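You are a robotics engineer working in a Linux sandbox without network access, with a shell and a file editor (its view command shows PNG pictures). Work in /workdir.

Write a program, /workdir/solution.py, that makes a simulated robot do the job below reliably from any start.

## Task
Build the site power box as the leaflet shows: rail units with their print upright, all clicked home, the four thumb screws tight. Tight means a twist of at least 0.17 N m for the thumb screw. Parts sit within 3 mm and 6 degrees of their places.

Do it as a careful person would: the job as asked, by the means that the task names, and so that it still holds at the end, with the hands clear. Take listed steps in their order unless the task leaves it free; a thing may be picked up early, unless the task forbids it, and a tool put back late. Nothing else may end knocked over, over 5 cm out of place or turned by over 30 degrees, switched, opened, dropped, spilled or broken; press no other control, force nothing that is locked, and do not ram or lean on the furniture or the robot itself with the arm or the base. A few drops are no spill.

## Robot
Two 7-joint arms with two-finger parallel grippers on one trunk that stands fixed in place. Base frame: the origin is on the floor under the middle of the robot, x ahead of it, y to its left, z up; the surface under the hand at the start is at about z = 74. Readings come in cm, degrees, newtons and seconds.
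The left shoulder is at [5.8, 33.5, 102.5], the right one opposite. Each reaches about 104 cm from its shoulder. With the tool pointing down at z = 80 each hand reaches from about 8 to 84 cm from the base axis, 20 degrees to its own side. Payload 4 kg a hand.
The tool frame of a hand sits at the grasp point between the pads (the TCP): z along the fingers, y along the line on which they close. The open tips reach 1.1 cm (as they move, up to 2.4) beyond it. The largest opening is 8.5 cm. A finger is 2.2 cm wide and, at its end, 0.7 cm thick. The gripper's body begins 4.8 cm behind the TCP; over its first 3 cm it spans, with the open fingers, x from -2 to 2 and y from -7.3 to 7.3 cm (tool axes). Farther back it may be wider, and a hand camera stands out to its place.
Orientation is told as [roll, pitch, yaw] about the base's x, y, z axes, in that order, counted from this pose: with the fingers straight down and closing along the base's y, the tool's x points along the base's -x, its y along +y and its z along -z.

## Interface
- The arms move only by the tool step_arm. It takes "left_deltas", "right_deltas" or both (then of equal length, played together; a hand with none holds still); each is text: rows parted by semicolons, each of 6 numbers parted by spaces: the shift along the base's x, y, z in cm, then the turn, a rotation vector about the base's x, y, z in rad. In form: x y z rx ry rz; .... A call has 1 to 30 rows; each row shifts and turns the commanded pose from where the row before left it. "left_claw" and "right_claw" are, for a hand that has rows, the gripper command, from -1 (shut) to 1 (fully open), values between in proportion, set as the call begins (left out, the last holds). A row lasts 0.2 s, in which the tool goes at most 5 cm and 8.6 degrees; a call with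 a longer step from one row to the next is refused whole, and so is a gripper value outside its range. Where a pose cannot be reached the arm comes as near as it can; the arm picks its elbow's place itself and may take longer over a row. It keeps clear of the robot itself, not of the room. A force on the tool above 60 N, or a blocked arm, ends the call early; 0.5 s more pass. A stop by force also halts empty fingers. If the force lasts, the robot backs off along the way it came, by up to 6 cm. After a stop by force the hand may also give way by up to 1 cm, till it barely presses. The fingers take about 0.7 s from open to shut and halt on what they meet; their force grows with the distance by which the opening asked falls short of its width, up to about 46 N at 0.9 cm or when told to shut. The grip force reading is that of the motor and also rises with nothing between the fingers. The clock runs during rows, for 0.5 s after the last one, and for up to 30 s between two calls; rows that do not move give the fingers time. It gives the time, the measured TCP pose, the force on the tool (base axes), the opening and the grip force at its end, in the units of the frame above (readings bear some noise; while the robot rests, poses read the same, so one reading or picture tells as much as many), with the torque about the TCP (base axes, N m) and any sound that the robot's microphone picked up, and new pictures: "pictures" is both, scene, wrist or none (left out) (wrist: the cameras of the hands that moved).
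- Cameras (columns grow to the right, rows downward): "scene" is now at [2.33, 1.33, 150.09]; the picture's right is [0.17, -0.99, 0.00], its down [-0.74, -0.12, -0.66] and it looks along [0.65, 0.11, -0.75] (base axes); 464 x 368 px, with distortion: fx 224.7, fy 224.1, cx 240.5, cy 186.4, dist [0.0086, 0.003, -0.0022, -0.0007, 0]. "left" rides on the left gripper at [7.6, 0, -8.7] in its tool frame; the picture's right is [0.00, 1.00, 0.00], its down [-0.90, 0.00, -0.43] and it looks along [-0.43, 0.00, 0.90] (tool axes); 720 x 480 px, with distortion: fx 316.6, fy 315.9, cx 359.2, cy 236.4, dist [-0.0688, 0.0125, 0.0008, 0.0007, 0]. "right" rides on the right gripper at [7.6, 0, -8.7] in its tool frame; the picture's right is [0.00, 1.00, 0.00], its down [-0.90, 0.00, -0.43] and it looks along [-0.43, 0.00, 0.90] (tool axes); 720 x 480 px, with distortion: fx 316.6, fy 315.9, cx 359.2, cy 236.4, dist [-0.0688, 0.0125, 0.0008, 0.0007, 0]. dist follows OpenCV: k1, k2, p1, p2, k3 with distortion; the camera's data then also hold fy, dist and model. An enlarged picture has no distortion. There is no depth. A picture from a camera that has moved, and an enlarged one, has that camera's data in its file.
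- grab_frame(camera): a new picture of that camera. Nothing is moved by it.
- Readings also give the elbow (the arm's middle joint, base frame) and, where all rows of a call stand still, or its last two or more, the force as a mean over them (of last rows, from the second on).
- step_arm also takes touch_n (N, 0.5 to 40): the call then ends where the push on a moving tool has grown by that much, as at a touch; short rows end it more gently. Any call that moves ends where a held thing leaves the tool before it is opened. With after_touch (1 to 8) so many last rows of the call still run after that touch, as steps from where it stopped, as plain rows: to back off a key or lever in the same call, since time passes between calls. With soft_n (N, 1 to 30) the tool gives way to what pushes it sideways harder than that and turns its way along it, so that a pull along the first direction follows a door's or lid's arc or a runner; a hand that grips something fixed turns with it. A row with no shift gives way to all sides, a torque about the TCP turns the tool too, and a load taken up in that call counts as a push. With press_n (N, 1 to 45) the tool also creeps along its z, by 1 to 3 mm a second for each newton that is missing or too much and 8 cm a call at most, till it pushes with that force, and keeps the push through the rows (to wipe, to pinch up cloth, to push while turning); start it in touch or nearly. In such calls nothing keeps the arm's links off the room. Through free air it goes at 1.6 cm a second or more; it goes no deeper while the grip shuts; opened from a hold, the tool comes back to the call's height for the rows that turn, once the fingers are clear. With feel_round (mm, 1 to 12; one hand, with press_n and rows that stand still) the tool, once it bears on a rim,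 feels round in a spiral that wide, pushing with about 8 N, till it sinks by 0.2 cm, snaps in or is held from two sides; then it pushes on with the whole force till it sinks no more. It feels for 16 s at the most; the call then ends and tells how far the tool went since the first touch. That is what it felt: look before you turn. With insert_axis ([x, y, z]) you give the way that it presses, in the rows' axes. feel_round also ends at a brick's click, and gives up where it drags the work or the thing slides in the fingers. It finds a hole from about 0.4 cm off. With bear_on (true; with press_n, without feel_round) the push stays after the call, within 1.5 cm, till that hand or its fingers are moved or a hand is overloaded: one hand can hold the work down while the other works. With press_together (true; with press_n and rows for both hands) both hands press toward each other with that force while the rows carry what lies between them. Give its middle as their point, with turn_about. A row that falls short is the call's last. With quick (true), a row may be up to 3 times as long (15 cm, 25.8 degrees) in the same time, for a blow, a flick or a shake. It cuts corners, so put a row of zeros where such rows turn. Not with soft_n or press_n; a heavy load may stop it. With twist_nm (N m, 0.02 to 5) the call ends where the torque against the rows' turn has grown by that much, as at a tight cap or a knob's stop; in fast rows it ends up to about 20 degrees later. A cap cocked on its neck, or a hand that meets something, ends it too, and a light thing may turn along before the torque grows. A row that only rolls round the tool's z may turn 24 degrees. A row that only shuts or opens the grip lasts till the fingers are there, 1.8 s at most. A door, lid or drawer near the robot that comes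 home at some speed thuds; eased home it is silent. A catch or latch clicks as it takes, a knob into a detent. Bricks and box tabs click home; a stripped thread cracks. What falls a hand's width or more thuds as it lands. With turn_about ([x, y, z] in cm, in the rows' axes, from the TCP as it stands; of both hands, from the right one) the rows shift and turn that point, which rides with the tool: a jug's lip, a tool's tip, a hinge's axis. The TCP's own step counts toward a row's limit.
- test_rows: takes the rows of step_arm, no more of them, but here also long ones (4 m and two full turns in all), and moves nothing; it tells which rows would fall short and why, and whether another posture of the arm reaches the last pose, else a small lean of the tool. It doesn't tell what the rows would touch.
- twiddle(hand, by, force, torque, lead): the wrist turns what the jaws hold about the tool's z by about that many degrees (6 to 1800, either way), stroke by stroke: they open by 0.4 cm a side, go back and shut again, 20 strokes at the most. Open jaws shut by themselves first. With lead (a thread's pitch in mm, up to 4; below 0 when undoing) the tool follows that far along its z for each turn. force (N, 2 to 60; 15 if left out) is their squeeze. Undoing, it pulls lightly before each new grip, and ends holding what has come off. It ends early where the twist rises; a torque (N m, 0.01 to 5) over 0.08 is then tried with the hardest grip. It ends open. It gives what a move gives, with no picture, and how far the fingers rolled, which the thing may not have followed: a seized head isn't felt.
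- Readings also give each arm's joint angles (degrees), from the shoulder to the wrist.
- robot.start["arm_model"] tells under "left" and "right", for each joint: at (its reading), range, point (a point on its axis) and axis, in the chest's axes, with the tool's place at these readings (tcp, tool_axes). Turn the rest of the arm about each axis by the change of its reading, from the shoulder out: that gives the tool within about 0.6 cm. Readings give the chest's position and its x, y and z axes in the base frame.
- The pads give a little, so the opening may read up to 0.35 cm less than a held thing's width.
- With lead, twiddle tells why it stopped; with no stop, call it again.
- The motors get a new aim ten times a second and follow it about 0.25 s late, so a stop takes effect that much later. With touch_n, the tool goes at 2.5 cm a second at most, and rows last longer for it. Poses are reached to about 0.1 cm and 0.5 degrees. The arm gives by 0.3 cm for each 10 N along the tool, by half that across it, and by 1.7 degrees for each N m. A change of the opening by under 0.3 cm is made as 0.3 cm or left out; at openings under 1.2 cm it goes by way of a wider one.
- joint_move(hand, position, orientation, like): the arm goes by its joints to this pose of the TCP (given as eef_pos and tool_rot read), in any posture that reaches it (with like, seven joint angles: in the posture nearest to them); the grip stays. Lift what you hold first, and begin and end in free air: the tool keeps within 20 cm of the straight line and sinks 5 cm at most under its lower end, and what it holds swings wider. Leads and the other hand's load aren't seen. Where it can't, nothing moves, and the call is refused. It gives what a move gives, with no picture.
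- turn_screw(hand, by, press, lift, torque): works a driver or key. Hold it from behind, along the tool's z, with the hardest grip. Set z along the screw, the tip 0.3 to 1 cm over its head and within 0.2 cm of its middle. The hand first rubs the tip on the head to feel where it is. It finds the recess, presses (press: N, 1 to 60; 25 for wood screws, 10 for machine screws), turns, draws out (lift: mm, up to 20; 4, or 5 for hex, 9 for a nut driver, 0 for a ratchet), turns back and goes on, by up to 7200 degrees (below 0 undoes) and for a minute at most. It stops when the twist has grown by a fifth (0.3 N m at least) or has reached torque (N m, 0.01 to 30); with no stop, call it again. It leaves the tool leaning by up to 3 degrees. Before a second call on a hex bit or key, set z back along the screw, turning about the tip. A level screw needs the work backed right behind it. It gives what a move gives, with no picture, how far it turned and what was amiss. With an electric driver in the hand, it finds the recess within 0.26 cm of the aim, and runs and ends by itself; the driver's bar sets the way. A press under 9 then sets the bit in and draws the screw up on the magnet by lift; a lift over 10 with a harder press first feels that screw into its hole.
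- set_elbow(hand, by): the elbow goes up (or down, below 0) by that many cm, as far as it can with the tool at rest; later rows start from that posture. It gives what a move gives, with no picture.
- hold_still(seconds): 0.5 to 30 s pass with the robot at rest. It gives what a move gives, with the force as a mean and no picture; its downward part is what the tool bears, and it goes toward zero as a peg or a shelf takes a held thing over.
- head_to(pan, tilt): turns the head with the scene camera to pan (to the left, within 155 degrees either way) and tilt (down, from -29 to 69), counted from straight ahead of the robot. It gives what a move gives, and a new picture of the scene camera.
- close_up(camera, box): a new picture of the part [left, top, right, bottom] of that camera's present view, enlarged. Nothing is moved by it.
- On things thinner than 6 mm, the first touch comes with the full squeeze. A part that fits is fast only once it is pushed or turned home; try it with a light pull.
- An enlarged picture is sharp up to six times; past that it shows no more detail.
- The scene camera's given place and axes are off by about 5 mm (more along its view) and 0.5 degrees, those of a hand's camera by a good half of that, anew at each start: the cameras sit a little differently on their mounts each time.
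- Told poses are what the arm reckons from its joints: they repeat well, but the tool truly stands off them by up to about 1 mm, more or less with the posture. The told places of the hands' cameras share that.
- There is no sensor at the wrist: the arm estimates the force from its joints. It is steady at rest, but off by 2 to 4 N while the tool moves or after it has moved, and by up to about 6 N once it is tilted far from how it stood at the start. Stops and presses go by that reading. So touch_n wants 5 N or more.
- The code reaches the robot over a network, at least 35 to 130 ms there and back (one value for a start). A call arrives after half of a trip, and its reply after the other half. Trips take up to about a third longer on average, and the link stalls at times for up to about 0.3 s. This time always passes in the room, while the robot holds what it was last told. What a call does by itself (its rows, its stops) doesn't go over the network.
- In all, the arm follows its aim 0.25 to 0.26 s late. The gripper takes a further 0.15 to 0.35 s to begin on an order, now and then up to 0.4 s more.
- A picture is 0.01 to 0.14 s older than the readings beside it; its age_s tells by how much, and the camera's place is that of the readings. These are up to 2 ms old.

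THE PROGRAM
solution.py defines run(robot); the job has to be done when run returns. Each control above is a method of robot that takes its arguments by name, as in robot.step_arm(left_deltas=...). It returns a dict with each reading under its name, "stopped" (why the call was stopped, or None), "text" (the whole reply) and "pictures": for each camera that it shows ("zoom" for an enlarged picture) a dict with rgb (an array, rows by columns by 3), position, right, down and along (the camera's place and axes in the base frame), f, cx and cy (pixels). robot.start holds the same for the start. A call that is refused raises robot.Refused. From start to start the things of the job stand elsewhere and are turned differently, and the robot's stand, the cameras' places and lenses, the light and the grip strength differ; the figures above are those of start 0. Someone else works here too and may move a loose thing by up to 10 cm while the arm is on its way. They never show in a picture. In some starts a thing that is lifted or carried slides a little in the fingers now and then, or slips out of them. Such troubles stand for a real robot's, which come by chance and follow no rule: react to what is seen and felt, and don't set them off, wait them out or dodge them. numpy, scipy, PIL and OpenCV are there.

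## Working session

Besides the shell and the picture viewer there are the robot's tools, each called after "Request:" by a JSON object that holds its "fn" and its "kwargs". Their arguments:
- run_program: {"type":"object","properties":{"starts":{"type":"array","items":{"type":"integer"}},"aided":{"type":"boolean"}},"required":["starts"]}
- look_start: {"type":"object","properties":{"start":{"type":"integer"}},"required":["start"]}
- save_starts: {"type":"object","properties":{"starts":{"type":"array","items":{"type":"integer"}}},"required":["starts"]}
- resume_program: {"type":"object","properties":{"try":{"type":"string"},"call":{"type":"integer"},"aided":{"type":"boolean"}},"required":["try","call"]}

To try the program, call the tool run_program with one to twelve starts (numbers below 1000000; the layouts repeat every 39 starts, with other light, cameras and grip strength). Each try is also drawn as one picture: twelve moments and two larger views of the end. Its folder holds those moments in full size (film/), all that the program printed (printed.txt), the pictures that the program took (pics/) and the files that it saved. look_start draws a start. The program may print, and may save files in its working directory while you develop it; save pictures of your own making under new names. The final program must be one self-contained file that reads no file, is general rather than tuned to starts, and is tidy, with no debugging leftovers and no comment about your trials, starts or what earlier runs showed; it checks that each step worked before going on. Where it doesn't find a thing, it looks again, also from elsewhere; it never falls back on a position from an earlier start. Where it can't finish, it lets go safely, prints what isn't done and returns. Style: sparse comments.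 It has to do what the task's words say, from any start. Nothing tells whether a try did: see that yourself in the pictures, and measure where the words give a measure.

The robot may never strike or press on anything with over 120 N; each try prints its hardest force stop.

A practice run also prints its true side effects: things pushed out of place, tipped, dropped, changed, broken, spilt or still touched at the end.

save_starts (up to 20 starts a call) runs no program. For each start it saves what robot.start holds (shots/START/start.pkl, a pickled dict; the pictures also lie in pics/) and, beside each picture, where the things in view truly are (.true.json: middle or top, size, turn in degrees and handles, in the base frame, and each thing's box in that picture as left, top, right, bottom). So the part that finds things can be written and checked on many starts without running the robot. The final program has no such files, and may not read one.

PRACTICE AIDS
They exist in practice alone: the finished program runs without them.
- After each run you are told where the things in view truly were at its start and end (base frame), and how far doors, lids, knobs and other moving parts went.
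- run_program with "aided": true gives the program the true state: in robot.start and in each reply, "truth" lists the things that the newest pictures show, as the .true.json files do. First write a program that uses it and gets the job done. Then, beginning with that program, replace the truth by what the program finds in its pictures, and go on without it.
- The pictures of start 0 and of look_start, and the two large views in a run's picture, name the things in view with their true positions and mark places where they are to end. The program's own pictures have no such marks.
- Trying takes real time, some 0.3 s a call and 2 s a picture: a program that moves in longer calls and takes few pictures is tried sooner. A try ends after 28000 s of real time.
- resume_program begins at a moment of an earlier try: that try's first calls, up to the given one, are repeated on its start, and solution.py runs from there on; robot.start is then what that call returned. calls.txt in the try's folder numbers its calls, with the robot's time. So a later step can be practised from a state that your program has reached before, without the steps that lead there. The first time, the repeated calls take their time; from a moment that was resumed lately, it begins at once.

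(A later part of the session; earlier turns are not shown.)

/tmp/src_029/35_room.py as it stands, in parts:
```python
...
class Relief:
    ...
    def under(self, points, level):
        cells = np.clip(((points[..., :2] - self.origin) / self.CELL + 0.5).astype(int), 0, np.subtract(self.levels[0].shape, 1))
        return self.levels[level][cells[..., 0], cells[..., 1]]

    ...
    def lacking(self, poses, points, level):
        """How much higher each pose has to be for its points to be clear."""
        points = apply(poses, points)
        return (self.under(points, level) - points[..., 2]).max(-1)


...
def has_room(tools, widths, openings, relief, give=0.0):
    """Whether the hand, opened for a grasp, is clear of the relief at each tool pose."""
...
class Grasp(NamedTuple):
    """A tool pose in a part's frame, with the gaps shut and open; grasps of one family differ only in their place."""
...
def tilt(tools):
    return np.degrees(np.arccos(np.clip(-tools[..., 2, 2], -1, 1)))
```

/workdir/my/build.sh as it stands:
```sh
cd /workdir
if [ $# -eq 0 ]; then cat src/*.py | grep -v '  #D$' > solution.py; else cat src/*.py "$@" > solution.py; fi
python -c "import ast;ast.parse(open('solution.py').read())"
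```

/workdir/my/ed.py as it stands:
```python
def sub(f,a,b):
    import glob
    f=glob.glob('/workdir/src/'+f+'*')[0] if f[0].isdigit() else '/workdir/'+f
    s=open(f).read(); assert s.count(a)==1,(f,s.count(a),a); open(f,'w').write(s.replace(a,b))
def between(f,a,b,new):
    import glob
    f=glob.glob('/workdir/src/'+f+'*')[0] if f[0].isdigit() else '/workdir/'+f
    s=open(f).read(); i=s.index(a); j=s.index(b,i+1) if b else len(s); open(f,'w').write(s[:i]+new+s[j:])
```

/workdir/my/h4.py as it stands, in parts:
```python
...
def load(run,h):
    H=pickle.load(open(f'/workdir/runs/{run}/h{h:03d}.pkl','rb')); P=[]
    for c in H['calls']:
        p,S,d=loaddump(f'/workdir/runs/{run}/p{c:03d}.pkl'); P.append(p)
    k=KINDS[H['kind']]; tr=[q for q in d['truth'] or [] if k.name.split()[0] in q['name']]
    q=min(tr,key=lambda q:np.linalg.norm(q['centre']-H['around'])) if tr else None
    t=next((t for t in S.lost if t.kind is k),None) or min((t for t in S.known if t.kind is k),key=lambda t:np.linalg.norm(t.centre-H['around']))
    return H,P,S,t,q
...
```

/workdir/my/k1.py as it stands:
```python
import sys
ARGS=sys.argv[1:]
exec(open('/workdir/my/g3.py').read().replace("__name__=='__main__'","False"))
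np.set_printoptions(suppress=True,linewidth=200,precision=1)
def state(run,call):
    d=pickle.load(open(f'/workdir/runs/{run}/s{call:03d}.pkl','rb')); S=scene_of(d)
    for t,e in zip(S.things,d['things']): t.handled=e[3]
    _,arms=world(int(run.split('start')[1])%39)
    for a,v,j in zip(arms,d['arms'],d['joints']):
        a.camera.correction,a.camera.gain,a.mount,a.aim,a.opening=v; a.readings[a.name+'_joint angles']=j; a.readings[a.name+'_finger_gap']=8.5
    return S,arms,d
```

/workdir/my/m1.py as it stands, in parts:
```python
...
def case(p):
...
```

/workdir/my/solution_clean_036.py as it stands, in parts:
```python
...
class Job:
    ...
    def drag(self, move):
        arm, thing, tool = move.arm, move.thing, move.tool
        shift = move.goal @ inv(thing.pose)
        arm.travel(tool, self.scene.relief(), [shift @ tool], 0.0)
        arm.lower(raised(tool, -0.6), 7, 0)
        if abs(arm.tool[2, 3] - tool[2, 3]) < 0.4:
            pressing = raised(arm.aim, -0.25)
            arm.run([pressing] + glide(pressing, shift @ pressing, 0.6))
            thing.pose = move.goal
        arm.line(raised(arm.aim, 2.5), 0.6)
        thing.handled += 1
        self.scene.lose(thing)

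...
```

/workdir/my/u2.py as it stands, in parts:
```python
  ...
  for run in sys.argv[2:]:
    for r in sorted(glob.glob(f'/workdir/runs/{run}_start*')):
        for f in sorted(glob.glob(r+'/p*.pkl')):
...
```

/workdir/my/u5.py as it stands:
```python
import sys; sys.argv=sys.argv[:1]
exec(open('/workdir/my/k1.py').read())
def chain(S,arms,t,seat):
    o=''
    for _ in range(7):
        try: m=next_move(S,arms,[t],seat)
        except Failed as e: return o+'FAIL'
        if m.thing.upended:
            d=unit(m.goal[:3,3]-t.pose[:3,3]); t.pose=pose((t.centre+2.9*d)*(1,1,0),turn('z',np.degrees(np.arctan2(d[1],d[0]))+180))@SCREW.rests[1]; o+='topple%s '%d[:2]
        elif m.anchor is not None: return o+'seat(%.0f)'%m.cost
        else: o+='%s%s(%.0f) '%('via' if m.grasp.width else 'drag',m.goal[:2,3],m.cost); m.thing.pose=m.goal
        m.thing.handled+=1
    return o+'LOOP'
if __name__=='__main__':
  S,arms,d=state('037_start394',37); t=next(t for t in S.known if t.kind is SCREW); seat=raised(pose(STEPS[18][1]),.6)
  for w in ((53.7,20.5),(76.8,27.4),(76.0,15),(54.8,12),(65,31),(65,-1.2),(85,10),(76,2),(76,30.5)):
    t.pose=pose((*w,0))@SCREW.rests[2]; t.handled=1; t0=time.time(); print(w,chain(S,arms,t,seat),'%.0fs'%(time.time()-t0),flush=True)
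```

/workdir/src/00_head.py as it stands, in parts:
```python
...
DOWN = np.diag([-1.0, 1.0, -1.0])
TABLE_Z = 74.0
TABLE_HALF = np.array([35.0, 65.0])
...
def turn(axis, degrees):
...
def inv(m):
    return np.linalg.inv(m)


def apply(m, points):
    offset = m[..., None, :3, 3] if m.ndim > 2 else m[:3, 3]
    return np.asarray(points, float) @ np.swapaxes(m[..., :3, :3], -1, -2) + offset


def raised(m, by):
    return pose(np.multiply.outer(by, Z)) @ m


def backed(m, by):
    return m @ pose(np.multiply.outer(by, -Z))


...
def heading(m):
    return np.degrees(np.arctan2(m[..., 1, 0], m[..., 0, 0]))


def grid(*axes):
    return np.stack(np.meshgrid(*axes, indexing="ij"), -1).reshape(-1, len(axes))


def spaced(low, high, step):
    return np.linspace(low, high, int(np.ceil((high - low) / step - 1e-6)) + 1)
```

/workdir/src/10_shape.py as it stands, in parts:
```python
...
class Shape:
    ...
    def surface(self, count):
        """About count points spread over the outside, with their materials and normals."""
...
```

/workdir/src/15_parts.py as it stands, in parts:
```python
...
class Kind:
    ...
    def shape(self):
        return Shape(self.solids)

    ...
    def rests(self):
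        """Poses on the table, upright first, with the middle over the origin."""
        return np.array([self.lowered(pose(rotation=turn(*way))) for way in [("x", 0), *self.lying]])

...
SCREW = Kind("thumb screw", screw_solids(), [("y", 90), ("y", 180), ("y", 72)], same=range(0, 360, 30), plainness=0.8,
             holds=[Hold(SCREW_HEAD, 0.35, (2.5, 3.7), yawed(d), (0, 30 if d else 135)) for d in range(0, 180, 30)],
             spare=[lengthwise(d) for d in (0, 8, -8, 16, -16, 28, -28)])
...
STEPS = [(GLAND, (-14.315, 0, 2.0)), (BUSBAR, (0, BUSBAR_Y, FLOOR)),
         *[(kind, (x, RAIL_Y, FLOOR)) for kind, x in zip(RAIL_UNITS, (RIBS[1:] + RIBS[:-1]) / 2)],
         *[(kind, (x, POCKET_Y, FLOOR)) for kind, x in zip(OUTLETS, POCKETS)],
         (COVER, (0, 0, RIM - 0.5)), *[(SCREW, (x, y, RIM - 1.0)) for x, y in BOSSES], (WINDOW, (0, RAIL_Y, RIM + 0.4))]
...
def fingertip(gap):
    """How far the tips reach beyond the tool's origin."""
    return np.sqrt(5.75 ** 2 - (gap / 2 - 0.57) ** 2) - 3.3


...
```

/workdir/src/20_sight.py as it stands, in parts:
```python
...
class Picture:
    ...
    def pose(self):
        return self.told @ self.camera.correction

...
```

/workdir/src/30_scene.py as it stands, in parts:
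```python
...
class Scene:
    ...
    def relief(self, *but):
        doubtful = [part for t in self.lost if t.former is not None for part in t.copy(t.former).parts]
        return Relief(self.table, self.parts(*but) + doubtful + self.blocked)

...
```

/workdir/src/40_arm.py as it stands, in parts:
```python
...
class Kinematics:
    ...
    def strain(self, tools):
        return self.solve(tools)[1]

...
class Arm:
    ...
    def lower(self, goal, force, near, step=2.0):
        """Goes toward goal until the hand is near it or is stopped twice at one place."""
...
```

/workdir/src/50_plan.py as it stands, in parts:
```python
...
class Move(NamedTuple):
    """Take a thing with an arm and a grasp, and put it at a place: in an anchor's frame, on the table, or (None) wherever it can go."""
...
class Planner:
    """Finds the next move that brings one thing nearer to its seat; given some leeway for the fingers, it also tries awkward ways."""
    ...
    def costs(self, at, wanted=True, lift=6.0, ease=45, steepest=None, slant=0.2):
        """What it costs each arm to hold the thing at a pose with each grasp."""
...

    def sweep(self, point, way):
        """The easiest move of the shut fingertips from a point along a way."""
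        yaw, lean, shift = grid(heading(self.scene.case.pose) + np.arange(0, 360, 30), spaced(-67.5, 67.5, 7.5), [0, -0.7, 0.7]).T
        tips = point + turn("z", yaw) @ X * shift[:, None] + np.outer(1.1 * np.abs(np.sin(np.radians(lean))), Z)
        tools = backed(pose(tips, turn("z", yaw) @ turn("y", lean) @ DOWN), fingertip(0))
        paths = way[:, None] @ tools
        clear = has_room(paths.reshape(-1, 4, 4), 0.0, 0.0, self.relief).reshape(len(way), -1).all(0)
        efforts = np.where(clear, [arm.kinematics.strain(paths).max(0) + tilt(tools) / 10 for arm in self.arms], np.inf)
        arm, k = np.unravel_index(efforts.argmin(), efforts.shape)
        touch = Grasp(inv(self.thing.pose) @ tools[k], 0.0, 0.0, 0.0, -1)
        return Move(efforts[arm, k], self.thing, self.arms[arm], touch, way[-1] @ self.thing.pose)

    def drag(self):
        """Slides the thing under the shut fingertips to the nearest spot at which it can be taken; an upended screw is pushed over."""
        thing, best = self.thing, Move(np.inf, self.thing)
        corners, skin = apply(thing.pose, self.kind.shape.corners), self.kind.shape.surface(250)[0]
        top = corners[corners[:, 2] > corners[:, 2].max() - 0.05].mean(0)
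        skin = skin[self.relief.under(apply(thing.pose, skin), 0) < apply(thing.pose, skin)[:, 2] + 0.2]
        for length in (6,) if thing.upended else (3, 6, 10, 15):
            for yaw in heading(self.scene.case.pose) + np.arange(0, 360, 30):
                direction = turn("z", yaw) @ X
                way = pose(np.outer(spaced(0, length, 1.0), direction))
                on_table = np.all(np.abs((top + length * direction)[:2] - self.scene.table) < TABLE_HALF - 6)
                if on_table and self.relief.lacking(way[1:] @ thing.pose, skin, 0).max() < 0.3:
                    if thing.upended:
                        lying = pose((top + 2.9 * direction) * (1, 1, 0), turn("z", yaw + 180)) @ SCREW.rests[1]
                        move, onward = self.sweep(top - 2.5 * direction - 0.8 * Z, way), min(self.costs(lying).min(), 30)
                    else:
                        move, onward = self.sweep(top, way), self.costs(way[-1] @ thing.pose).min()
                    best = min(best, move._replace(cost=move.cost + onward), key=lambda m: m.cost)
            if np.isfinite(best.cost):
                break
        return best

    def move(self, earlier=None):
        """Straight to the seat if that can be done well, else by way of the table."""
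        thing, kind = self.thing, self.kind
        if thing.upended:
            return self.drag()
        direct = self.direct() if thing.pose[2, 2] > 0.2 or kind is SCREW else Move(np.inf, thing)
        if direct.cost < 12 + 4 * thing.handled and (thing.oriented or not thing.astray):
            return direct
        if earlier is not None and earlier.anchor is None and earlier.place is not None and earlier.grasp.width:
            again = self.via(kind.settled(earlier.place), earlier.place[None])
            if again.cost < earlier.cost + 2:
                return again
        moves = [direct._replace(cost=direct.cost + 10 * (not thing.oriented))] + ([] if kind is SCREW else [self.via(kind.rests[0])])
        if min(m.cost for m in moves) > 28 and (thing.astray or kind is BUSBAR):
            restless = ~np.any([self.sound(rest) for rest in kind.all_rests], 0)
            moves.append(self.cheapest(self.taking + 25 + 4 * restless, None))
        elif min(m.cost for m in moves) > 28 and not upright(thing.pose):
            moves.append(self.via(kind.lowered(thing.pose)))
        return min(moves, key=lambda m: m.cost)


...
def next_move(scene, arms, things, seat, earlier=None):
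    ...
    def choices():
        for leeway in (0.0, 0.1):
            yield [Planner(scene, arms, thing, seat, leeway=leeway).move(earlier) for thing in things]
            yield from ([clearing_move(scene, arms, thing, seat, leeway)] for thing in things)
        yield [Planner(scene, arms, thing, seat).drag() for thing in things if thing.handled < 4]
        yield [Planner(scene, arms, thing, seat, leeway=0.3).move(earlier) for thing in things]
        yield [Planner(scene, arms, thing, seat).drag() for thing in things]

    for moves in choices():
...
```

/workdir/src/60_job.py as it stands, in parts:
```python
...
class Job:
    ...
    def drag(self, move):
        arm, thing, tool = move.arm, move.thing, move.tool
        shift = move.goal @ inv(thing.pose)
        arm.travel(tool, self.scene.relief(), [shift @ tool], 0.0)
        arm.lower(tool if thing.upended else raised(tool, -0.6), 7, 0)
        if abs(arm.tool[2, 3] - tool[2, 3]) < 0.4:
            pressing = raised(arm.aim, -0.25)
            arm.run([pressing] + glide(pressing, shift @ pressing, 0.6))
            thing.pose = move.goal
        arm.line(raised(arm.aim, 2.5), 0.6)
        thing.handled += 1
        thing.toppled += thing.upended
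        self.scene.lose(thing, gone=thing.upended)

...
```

```bash
cd /workdir && sed -n '/SURVEY/,$p' runs/038_start394/log.txt | cut -c1-200 | head -95; tail -22 runs/038_start394/log.txt | cut -c1-200
```

```text
SURVEY lost [] case 0.82o [66 15 77]; leafle 0.80o [97 13 87]; screw  0.89o [51 13 75]; thumb  0.55o [54 21 76]; window 0.95o [51 50 75]
 cam [0.89 0.9  0.91] [-0.1  -0.26 -0.09] [-0.5  0.2 -0.1]
 cam [0.92 0.95 0.98] [ 0.16 -0.24 -0.05] [-0.4 -0.2  0.2]
== thumb screw at call 28 cpu 52 real 82
#29 2031s step_ Ldeltas=6 | [ 42.01   4.96 101.05] t0 F[ 0.  0. -2.] g8.52  
  joints [ 75.3  29.6  59.8  87.4 -25.9  77.9 -78.7] like [19.9, 12.4, -0.0, 99.3, 0.0, 68.3, -109.9] [ 42.  20. 101.] [  0.   0. -90.]
#30 2035s joint position=[42.0, 20.0, 101.0] orientation=[0.0, 0.0, -89.95] like=[19.9, 12.4, -0.0, 99.3, 0.0, 68.3, -109.9] | [ 41.97  19.98 101.04] t0 F[ 2. -0. -0.] g8.52  
#31 2036s step_ Ldeltas=5 Lclaw=1.0 | [53.71 23.01 87.38] t0 F[-0.  0. -1.] g8.52  
  look v032 odd [] case 0.88 d0.13o ; screw  1.00 d0.16o ; thumb  0.83 d0.17o 
NOTE DRAG thumb screw left t0 [53.73 20.67 77.8 ] t0 h-172 -> [53.75 14.67 77.8 ] t0 h-172
#33 2040s step_ Ldeltas=2 Lclaw=-1.0 | [53.77 23.22 86.91] t0 F[ 1. -1.  0.] g0.00  
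#34 2044s step_ Ldeltas=4 touch_n=7 | [53.66 23.13 79.39] t0 F[ 1. -1.  1.] g0.00  
#35 2047s step_ Ldeltas=12 | [53.72 17.07 79.12] t0 F[1. 1. 0.] g0.00  
#36 2049s step_ Ldeltas=5 | [53.69 17.08 81.63] t0 F[ 2. -1. -1.] g0.00  
NOTE lost@36 thumb 0.83
== thumb screw at call 36 cpu 57 real 111
#37 2051s step_ Ldeltas=8 Lclaw=1.0 | [ 53.65  14.26 106.7 ] t0 F[-0. -1. -1.] g8.52  
#39 2058s step_ Ldeltas=24 Lclaw=1.0 | [50.68 32.92 91.7 ] t45 F[ 2. -2. -1.] g8.52  
#41 2064s step_ Ldeltas=19 Lclaw=1.0 | [42.16  1.51 91.68] t45 F[1. 1. 0.] g8.52  
NOTE hunt@42 thumb 0.62/1.05 [53.7 15.7 75.6] z[-0.2  0.  -1. ]A  7s
#43 2088s step_ Ldeltas=28 Lclaw=1.0 | [52.99 15.53 87.97] t0 F[-1.  0.  0.] g8.52  
  look v044 odd [] case 0.83 d0.38o ; screw  0.61 d0.35o ; thumb  0.97 d0.19o 
#45 2097s step_ Ldeltas=17 Lclaw=1.0 | [53.49 15.84 88.02] t0 F[0. 0. 0.] g8.52  
  look v046 odd [] case 0.81 d0.18o ; screw  0.83 d0.29o ; thumb  0.87 d0.18o 
NOTE DRAG thumb screw left t0 [53.58 15.61 77.63] t1 h90 -> [53.48 30.61 77.63] t1 h90
#47 2104s step_ Ldeltas=2 Lclaw=-1.0 | [53.02 16.03 86.81] t0 F[ 0.  1. -1.] g0.00  
#48 2107s step_ Ldeltas=4 touch_n=7 | [52.98 15.89 80.39] t0 F[ 1. -1.  0.] g0.00 STOP  4 : touch 
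#49 2108s step_ Ldeltas=1 touch_n=7 | [52.97 15.86 80.4 ] t0 F[-0. -1. -1.] g0.00 STOP  1 : touch 
#50 2115s step_ Ldeltas=27 | [52.94 30.95 80.12] t0 F[ 1. -1. -1.] g0.00  
#51 2116s step_ Ldeltas=5 | [52.96 31.   82.69] t0 F[ 1. -1. -1.] g0.00  
NOTE lost@51 thumb 0.87
== thumb screw at call 51 cpu 87 real 174
#52 2118s step_ Ldeltas=7 Lclaw=1.0 | [ 53.24  30.86 106.71] t0 F[ 1.  0. -2.] g8.52  
NOTE search@53 thumb:0.61[53 17 75]
#54 2126s step_ Ldeltas=7 Lclaw=1.0 | [54.14 17.16 84.38] t0 F[ 1.  0. -1.] g8.52  
  look v055 odd [] screw  0.82 d0.21o ; thumb  0.82 d0.38o 
NOTE DRAG thumb screw left t0 [52.15 18.89 74.26] t72 h-57 -> [52.14 28.89 74.26] t72 h-57
#56 2139s step_ Ldeltas=2 Lclaw=-1.0 | [53.83 16.25 84.22] t0 F[ 1.  1. -0.] g0.12  
#57 2143s step_ Ldeltas=3 touch_n=7 | [53.88 16.22 78.93] t1 F[ 1.  0. -1.] g0.00 STOP  3 : touch 
#58 2144s step_ Ldeltas=1 touch_n=7 | [53.88 16.29 78.96] t0 F[-0. -2.  2.] g0.00 STOP  1 : touch 
#59 2148s step_ Ldeltas=18 | [53.86 26.31 78.67] t0 F[ 0. -1. -0.] g0.00  
#60 2150s step_ Ldeltas=5 | [53.9  26.36 81.16] t0 F[ 1.  0. -2.] g0.00  
NOTE lost@60 thumb 0.82
== thumb screw at call 60 cpu 104 real 210
#61 2152s step_ Ldeltas=8 Lclaw=1.0 | [ 52.76  27.48 106.72] t0 F[ 2.  1. -2.] g8.52  
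NOTE search@62 thumb:0.63[54 19 75]
FAILED no way to take the thumb screw 
== thumb screw at call 62 cpu 117 real 225
FAILED no way to take the thumb screw 
#63 2179s step_ Ldeltas=5 Lclaw=1.0 | [ 52.32  14.57 103.58] t25 F[ 0.  0. -1.] g8.52  
#65 2182s step_ Ldeltas=4 Lclaw=1.0 | [ 40.39  18.82 103.72] t25 F[ 1. -1. -1.] g8.52  
== thumb screw at call 66 cpu 134 real 255
FAILED no way to take the thumb screw 
== thumb screw at call 66 cpu 146 real 266
FAILED no way to take the thumb screw 
#67 2210s step_ Ldeltas=4 Lclaw=1.0 | [ 52.31  14.62 103.67] t25 F[-1.  1. -1.] g8.52  
#69 2215s step_ Ldeltas=4 Lclaw=1.0 | [ 39.95  18.78 103.62] t25 F[ 1. -1. -0.] g8.52  
== thumb screw at call 70 cpu 163 real 299
#71 2229s step_ Ldeltas=6 Lclaw=1.0 | [53.48 17.44 86.84] t0 F[ 0.  0. -1.] g8.52  
  look v072 odd [] case 0.73 d0.23o ; screw  0.94 d0.36o ; thumb  0.92 d0.27o 
NOTE DRAG thumb screw left t0 [53.76 20.6  74.26] t72 h-90 -> [53.74 35.6  74.26] t72 h-90
#73 2241s step_ Ldeltas=2 Lclaw=-1.0 | [53.75 17.43 84.24] t0 F[ 0.  0. -1.] g0.00  
#74 2245s step_ Ldeltas=4 touch_n=7 | [53.72 17.36 78.74] t0 F[ 0. -1.  1.] g0.00 STOP  4 : touch 
#75 2246s step_ Ldeltas=1 touch_n=7 | [53.73 17.41 78.74] t0 F[ 1. -1.  0.] g0.00 STOP  1 : touch 
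#76 2252s step_ Ldeltas=27 | [53.84 32.41 78.72] t0 F[ 0. -3.  4.] g0.00  
#77 2254s step_ Ldeltas=5 | [53.7  32.56 81.03] t0 F[-0.  0. -3.] g0.00  
NOTE lost@77 thumb 0.92
== thumb screw at call 77 cpu 183 real 339
#78 2256s step_ Ldeltas=8 Lclaw=1.0 | [ 53.34  33.96 106.66] t0 F[ 2.  0. -1.] g8.52  
NOTE back@79 thumb 0.90
#80 2261s step_ Ldeltas=13 Lclaw=1.0 | [53.75 32.41 85.06] t0 F[ 0. -0.  0.] g8.52  
  look v081 odd [] case 0.87 d0.30o ; screw  0.96 d0.42o ; thumb  0.92 d0.28o 
TAKE thumb screw left cost 5.1 w2.2 tilt 0/0 [53.81 35.78 75.1 ] t90 h-91  -> [59.56 33.95 75.1 ] t90 h60
#82 2265s step_ Ldeltas=2 Lclaw=-0.23 | [53.66 32.62 82.72] t0 F[ 1.  1. -0.] g3.31  
#83 2268s step_ Ldeltas=3 touch_n=12 | [53.8  32.54 77.1 ] t0 F[2. 1. 0.] g3.31  
#84 2270s step_ Ldeltas=1 Lclaw=-1.0 | [53.77 32.55 77.09] t0 F[2. 1. 1.] g2.16  
#85 2271s step_ Ldeltas=2 | [53.82 32.55 78.65] t0 F[-0.  0. -2.] g2.16  
#86 2278s step_ Ldeltas=30 | [61.11 36.64 79.01] t0 F[ 1. -0. -0.] g2.16  
  look v087 odd [] window 0.90 d0.07o 
  hold 0.85 [ 0.27  0.02 -0.11] [-0.   0.9 -0.2] 
#88 2279s step_ Ldeltas=1 | [61.29 36.84 78.99] t1 F[-0. -1. -1.] g2.16  
#89 2281s step_ Ldeltas=2 touch_n=10 | [61.26 36.92 77.16] t1 F[1. 0. 1.] g2.16 STOP  2 : touch 
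#90 2282s step_ Ldeltas=1 Lclaw=-0.23 | [61.25 36.91 77.15] t1 F[1. 0. 1.] g3.31  
#91 2283s step_ Ldeltas=2 | [61.27 36.89 79.65] t1 F[ 1.  0. -1.] g3.31  
== thumb screw at call 91 cpu 188 real 362
#92 2289s step_ Ldeltas=26 Lclaw=1.0 | [61.47 37.4  84.95] t0 F[ 1. -0. -1.] g8.47  
  look v093 odd [] case 0.81 d0.08o ; window 0.94 d0.56o ; thumb  0.87 d0.63o 
TAKE thumb screw left cost 4.0 w2.2 tilt 30/60 [60.16 34.01 75.1 ] t90 h61  -> seat
#94 2293s step_ Ldeltas=5 Lclaw=-0.23 | [62.13 37.47 80.74] t30 F[ 2.  0. -0.] g3.24  
#95 2295s step_ Ldeltas=2 touch_n=12 | [62.07 37.45 76.91] t30 F[ 1. -1. -0.] g3.24  
#96 2297s step_ Ldeltas=1 Lclaw=-1.0 | [62.07 37.45 76.94] t30 F[ 0. -1.  0.] g2.16  
#97 2298s step_ Ldeltas=2 | [62.08 37.45 78.45] t30 F[ 3.  0. -3.] g2.16  
#98 2303s step_ Ldeltas=21 | [72.97 29.57 86.59] t60 F[ 1. -1.  0.] g2.16  
  look v099 odd [] case 0.78 d0.13o 
  hold 0.95 [0.06 0.   0.04] [ 0.  -0.9  0. ] 
#179 2486s step_ Ldeltas=2 | [50.75 50.29 77.83] t0 F[ 0.  0. -2.] g5.40  
#180 2490s step_ Ldeltas=13 | [69.87 14.67 87.6 ] t0 F[-1.  0. -2.] g5.40  
  look v181 odd [] case 0.74 d0.19o ; screw  0.93 d0.40o 
  hold 0.95 [-0.    0.11  0.35] [ 0.1 -0.1  0.2] 
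#182 2494s step_ Ldeltas=1 | [70.16 14.66 87.66] t1 F[-0. -0. -2.] g5.40  
#183 2497s step_ Ldeltas=4 touch_n=10 | [70.1  14.69 82.89] t1 F[1. 1. 0.] g5.40 STOP  4 : touch 
#184 2498s step_ Ldeltas=1 touch_n=10 | [70.1  14.7  82.89] t1 F[ 1.  0. -1.] g5.40 STOP  1 : touch 
  proud 0.45
#185 2499s step_ Ldeltas=2 | [70.09 14.56 83.47] t1 F[ 1.  1. -2.] g5.40  
#186 2500s step_ Ldeltas=2 touch_n=10 | [70.11 14.6  82.89] t1 F[ 0. -0. -0.] g5.40 STOP  2 : touch 
#187 2502s step_ Ldeltas=1 touch_n=10 | [70.1  14.59 82.88] t1 F[ 0.  0. -1.] g5.40 STOP  1 : touch 
  proud 0.44
#188 2503s step_ Ldeltas=2 | [70.09 14.94 83.37] t1 F[ 1. -1. -1.] g5.40  
#189 2504s step_ Ldeltas=2 touch_n=10 | [70.07 14.88 82.79] t1 F[ 0.  0. -1.] g5.40 STOP  2 : touch 
#190 2506s step_ Ldeltas=1 touch_n=10 | [70.04 14.89 82.74] t1 F[-0. -0.  0.] g5.40 STOP  1 : touch 
  proud 0.30
#191 2508s step_ Ldeltas=5 touch_n=40 | [69.93 14.94 82.13] t0 F[-4.  1.  3.] g5.40 STOP  4 : touch heard: snap
#192 2510s step_ Ldeltas=1 Lclaw=0.4 | [69.93 14.94 82.13] t0 F[ 1. -0.  1.] g6.00  
#193 2511s step_ Ldeltas=2 | [70.07 14.9  84.55] t0 F[ 1. -0. -1.] g6.00  
#194 2513s step_ Ldeltas=5 Lclaw=1.0 | [65.93 12.57 97.51] t0 F[ 1.  1. -1.] g8.52  
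#196 2516s step_ Ldeltas=13 Lclaw=1.0 | [ 35.95  48.03 104.96] t0 F[ 1. -0. -0.] g8.52  
#197 2518s step_ Rdeltas=2 Rclaw=1.0 | [ 35.98 -47.96 105.05] t0 F[ 2. -1.  1.] g8.52  
```

```bash
cd /workdir && cat > /tmp/e.py <<'E'
from ed import *
between('50','    def sweep(self','    def move(self','''    def drag(self):
        """Slides the thing under the shut fingertips to the nearest spot at which it can be taken; an upended screw topples as it goes."""
        thing, yaws = self.thing, heading(self.scene.case.pose) + np.arange(0, 360, 30)
        corners = apply(thing.pose, self.kind.shape.corners)
        top = corners[corners[:, 2] > corners[:, 2].max() - 0.05].mean(0)
        yaw, lean, shift = grid(yaws, spaced(-67.5, 67.5, 7.5), [0, -0.7, 0.7]).T
        tips = top + turn("z", yaw) @ X * shift[:, None] + np.outer(1.1 * np.abs(np.sin(np.radians(lean))), Z)
        tools = backed(pose(tips, turn("z", yaw) @ turn("y", lean) @ DOWN), fingertip(0))
        skin = self.kind.shape.surface(250)[0]
        skin = skin[self.relief.under(apply(thing.pose, skin), 0) < apply(thing.pose, skin)[:, 2] + 0.2]
        for length in (4,) if thing.upended else (3, 6, 10, 15, 21):
            moves = []
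            for towards in turn("z", yaws):
                way = pose(np.outer(spaced(0, length, 1.0), towards @ X))
                on_table = np.all(np.abs(apply(way[-1], top)[:2] - self.scene.table) < TABLE_HALF - 6)
                if on_table and self.relief.lacking(way[-1 if self.leeway > 0.2 else 1:] @ thing.pose, skin, 0).max() < 0.3:
                    paths, there = way[:, None] @ tools, way[-1] @ thing.pose
                    clear = has_room(paths.reshape(-1, 4, 4), 0.0, 0.0, self.relief, self.leeway).reshape(len(way), -1).all(0)
                    efforts = np.where(clear, [arm.kinematics.strain(paths).max(0) + tilt(tools) / 10 for arm in self.arms], np.inf)
                    arm, k = np.unravel_index(efforts.argmin(), efforts.shape)
                    if np.isfinite(efforts[arm, k]):
                        lying = pose((top + 2 * towards @ X) * (1, 1, 0), towards @ turn("z", 180)) @ SCREW.rests[1]
                        onward = min(self.costs(lying).min(), 30) if thing.upended else self.costs(there).min()
                        touch = Grasp(inv(thing.pose) @ tools[k], 0.0, 0.0, 0.0, -1)
                        moves.append(Move(efforts[arm, k] + onward, thing, self.arms[arm], touch, there))
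            if moves and np.isfinite((best := min(moves, key=lambda m: m.cost)).cost):
                return best
        return Move(np.inf, thing)

''')
sub('50','''        yield [Planner(scene, arms, thing, seat).drag() for thing in things]
''','''        for leeway in (0.0, 0.45):
            yield [Planner(scene, arms, thing, seat, leeway=leeway).drag() for thing in things]
''')
sub('60','''        arm.lower(tool if thing.upended else raised(tool, -0.6), 7, 0)
''','''        arm.lower(raised(tool, -0.6), 7, 0)
''')
E
PYTHONPATH=/workdir/my python /tmp/e.py && cat > my/u6.py <<'E'
import sys; K,N=map(int,sys.argv[1:3])
exec(open('/workdir/my/u5.py').read().replace("__name__=='__main__'","False").replace('2.9*d','2*d'))
def last_state(r,n):
    for f in sorted(glob.glob(r+'/s*.pkl')):
        if len(pickle.load(open(f,'rb'))['seated'])==n: return state(r.split('/')[-1],int(f[-7:-4]))
def scatter(S,t,rnd,rests):
    R=S.relief(t)
    while True:
        side=rnd.integers(4); gap=rnd.uniform(1.15,3)
        w=(rnd.uniform(-15,15),(9.2+gap)*(-1)**side,0) if side<2 else ((14.5+gap)*(-1)**side,rnd.uniform(-10,10),0)
        t.pose=pose(apply(S.case.pose,w)*(1,1,0),turn('z',rnd.uniform(0,360)))@rests[rnd.integers(len(rests))]
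        if R.under(apply(t.pose,t.kind.shape.corners),0).max()<TABLE_Z+.2: return w
if __name__=='__main__':
  runs=[r for run in ('029','031','033','034','035') for r in sorted(glob.glob(f'/workdir/runs/{run}_start*'))]
  for r in runs[K::N]:
    st=last_state(r,18)
    if not st: continue
    S,arms,d=st; t=next(t for t in S.things if t.kind is SCREW); seat=raised(pose(STEPS[18][1]),.6); rnd=np.random.default_rng(int(r.split('start')[1])); t0=time.time(); ok=0
    for k in range(6):
        w=scatter(S,t,rnd,SCREW.rests[[1,1,1,2]]); t.handled=1; t.astray=False; p=t.pose; o=chain(S,arms,t,seat)
        if 'seat' in o: ok+=1
        else: print('  ',r[14:],k,S.case.pose[:2,3],np.array(w)[:2],'z',(inv(S.case.pose)@p)[:3,2],o,flush=True)
    print(r[14:],ok,'%.0fs'%(time.time()-t0),flush=True)
E
(timeout 560 python my/u6.py 0 2 > /tmp/u0.txt 2>&1 & timeout 560 python my/u6.py 1 2 > /tmp/u1.txt 2>&1; wait); cat /tmp/u0.txt /tmp/u1.txt
```

```text
029_start199 6 57s
   029_start212 0 [65.   0.4] [-0.5 10.9] z [1.  0.2 0. ] FAIL
029_start212 5 61s
029_start224 6 20s
031_start282 6 18s
031_start285 6 74s
031_start287 6 12s
031_start292 6 24s
033_start328 6 15s
033_start334 6 25s
033_start337 6 24s
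033_start340 6 24s
034_start316 6 37s
034_start329 6 20s
   034_start347 4 [65.   0.1] [-0.1 11.6] z [ 0.7 -0.7  0. ] FAIL
034_start347 5 47s
   034_start349 3 [68.6  8.6] [ 8.3 11.5] z [ 0.  0. -1.] topple[0. 1.] FAIL
034_start349 5 63s
   029_start194 1 [70.  -4.9] [-5.9 12.1] z [-0.9 -0.3  0. ] FAIL
029_start194 5 76s
   029_start201 3 [64.8 -2.5] [-0.4 11.4] z [-0.8 -0.7  0. ] FAIL
029_start201 5 45s
029_start215 6 52s
029_start228 6 22s
031_start284 6 16s
031_start286 6 20s
031_start288 6 21s
031_start305 6 26s
033_start333 6 19s
033_start338 6 25s
033_start343 6 58s
034_start318 6 28s
034_start346 6 28s
034_start348 6 35s
034_start375 6 18s
035_start352 6 24s
035_start354 6 22s
035_start358 6 21s
```

```bash
cd /workdir && bash my/build.sh && wc -l solution.py && python /tmp/chk.py; grep -n "log(\|#D" solution.py | head; python -c "import ast;ast.parse(open('solution.py').read())"
```

```text
2360 solution.py
unused ['_']
undefined []
154
583:        hue = np.log(pixels[:, 1:] / pixels[:, :1])
953:                gains[m] = np.log((own + 0.1) / (usual + 0.1))
1027:    light = np.log(cv2.remap(np.asarray(shot["rgb"]), np.float32(pixels.reshape(len(xs), len(ys), 2)), None, cv2.INTER_LINEAR) + 5.0)
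```

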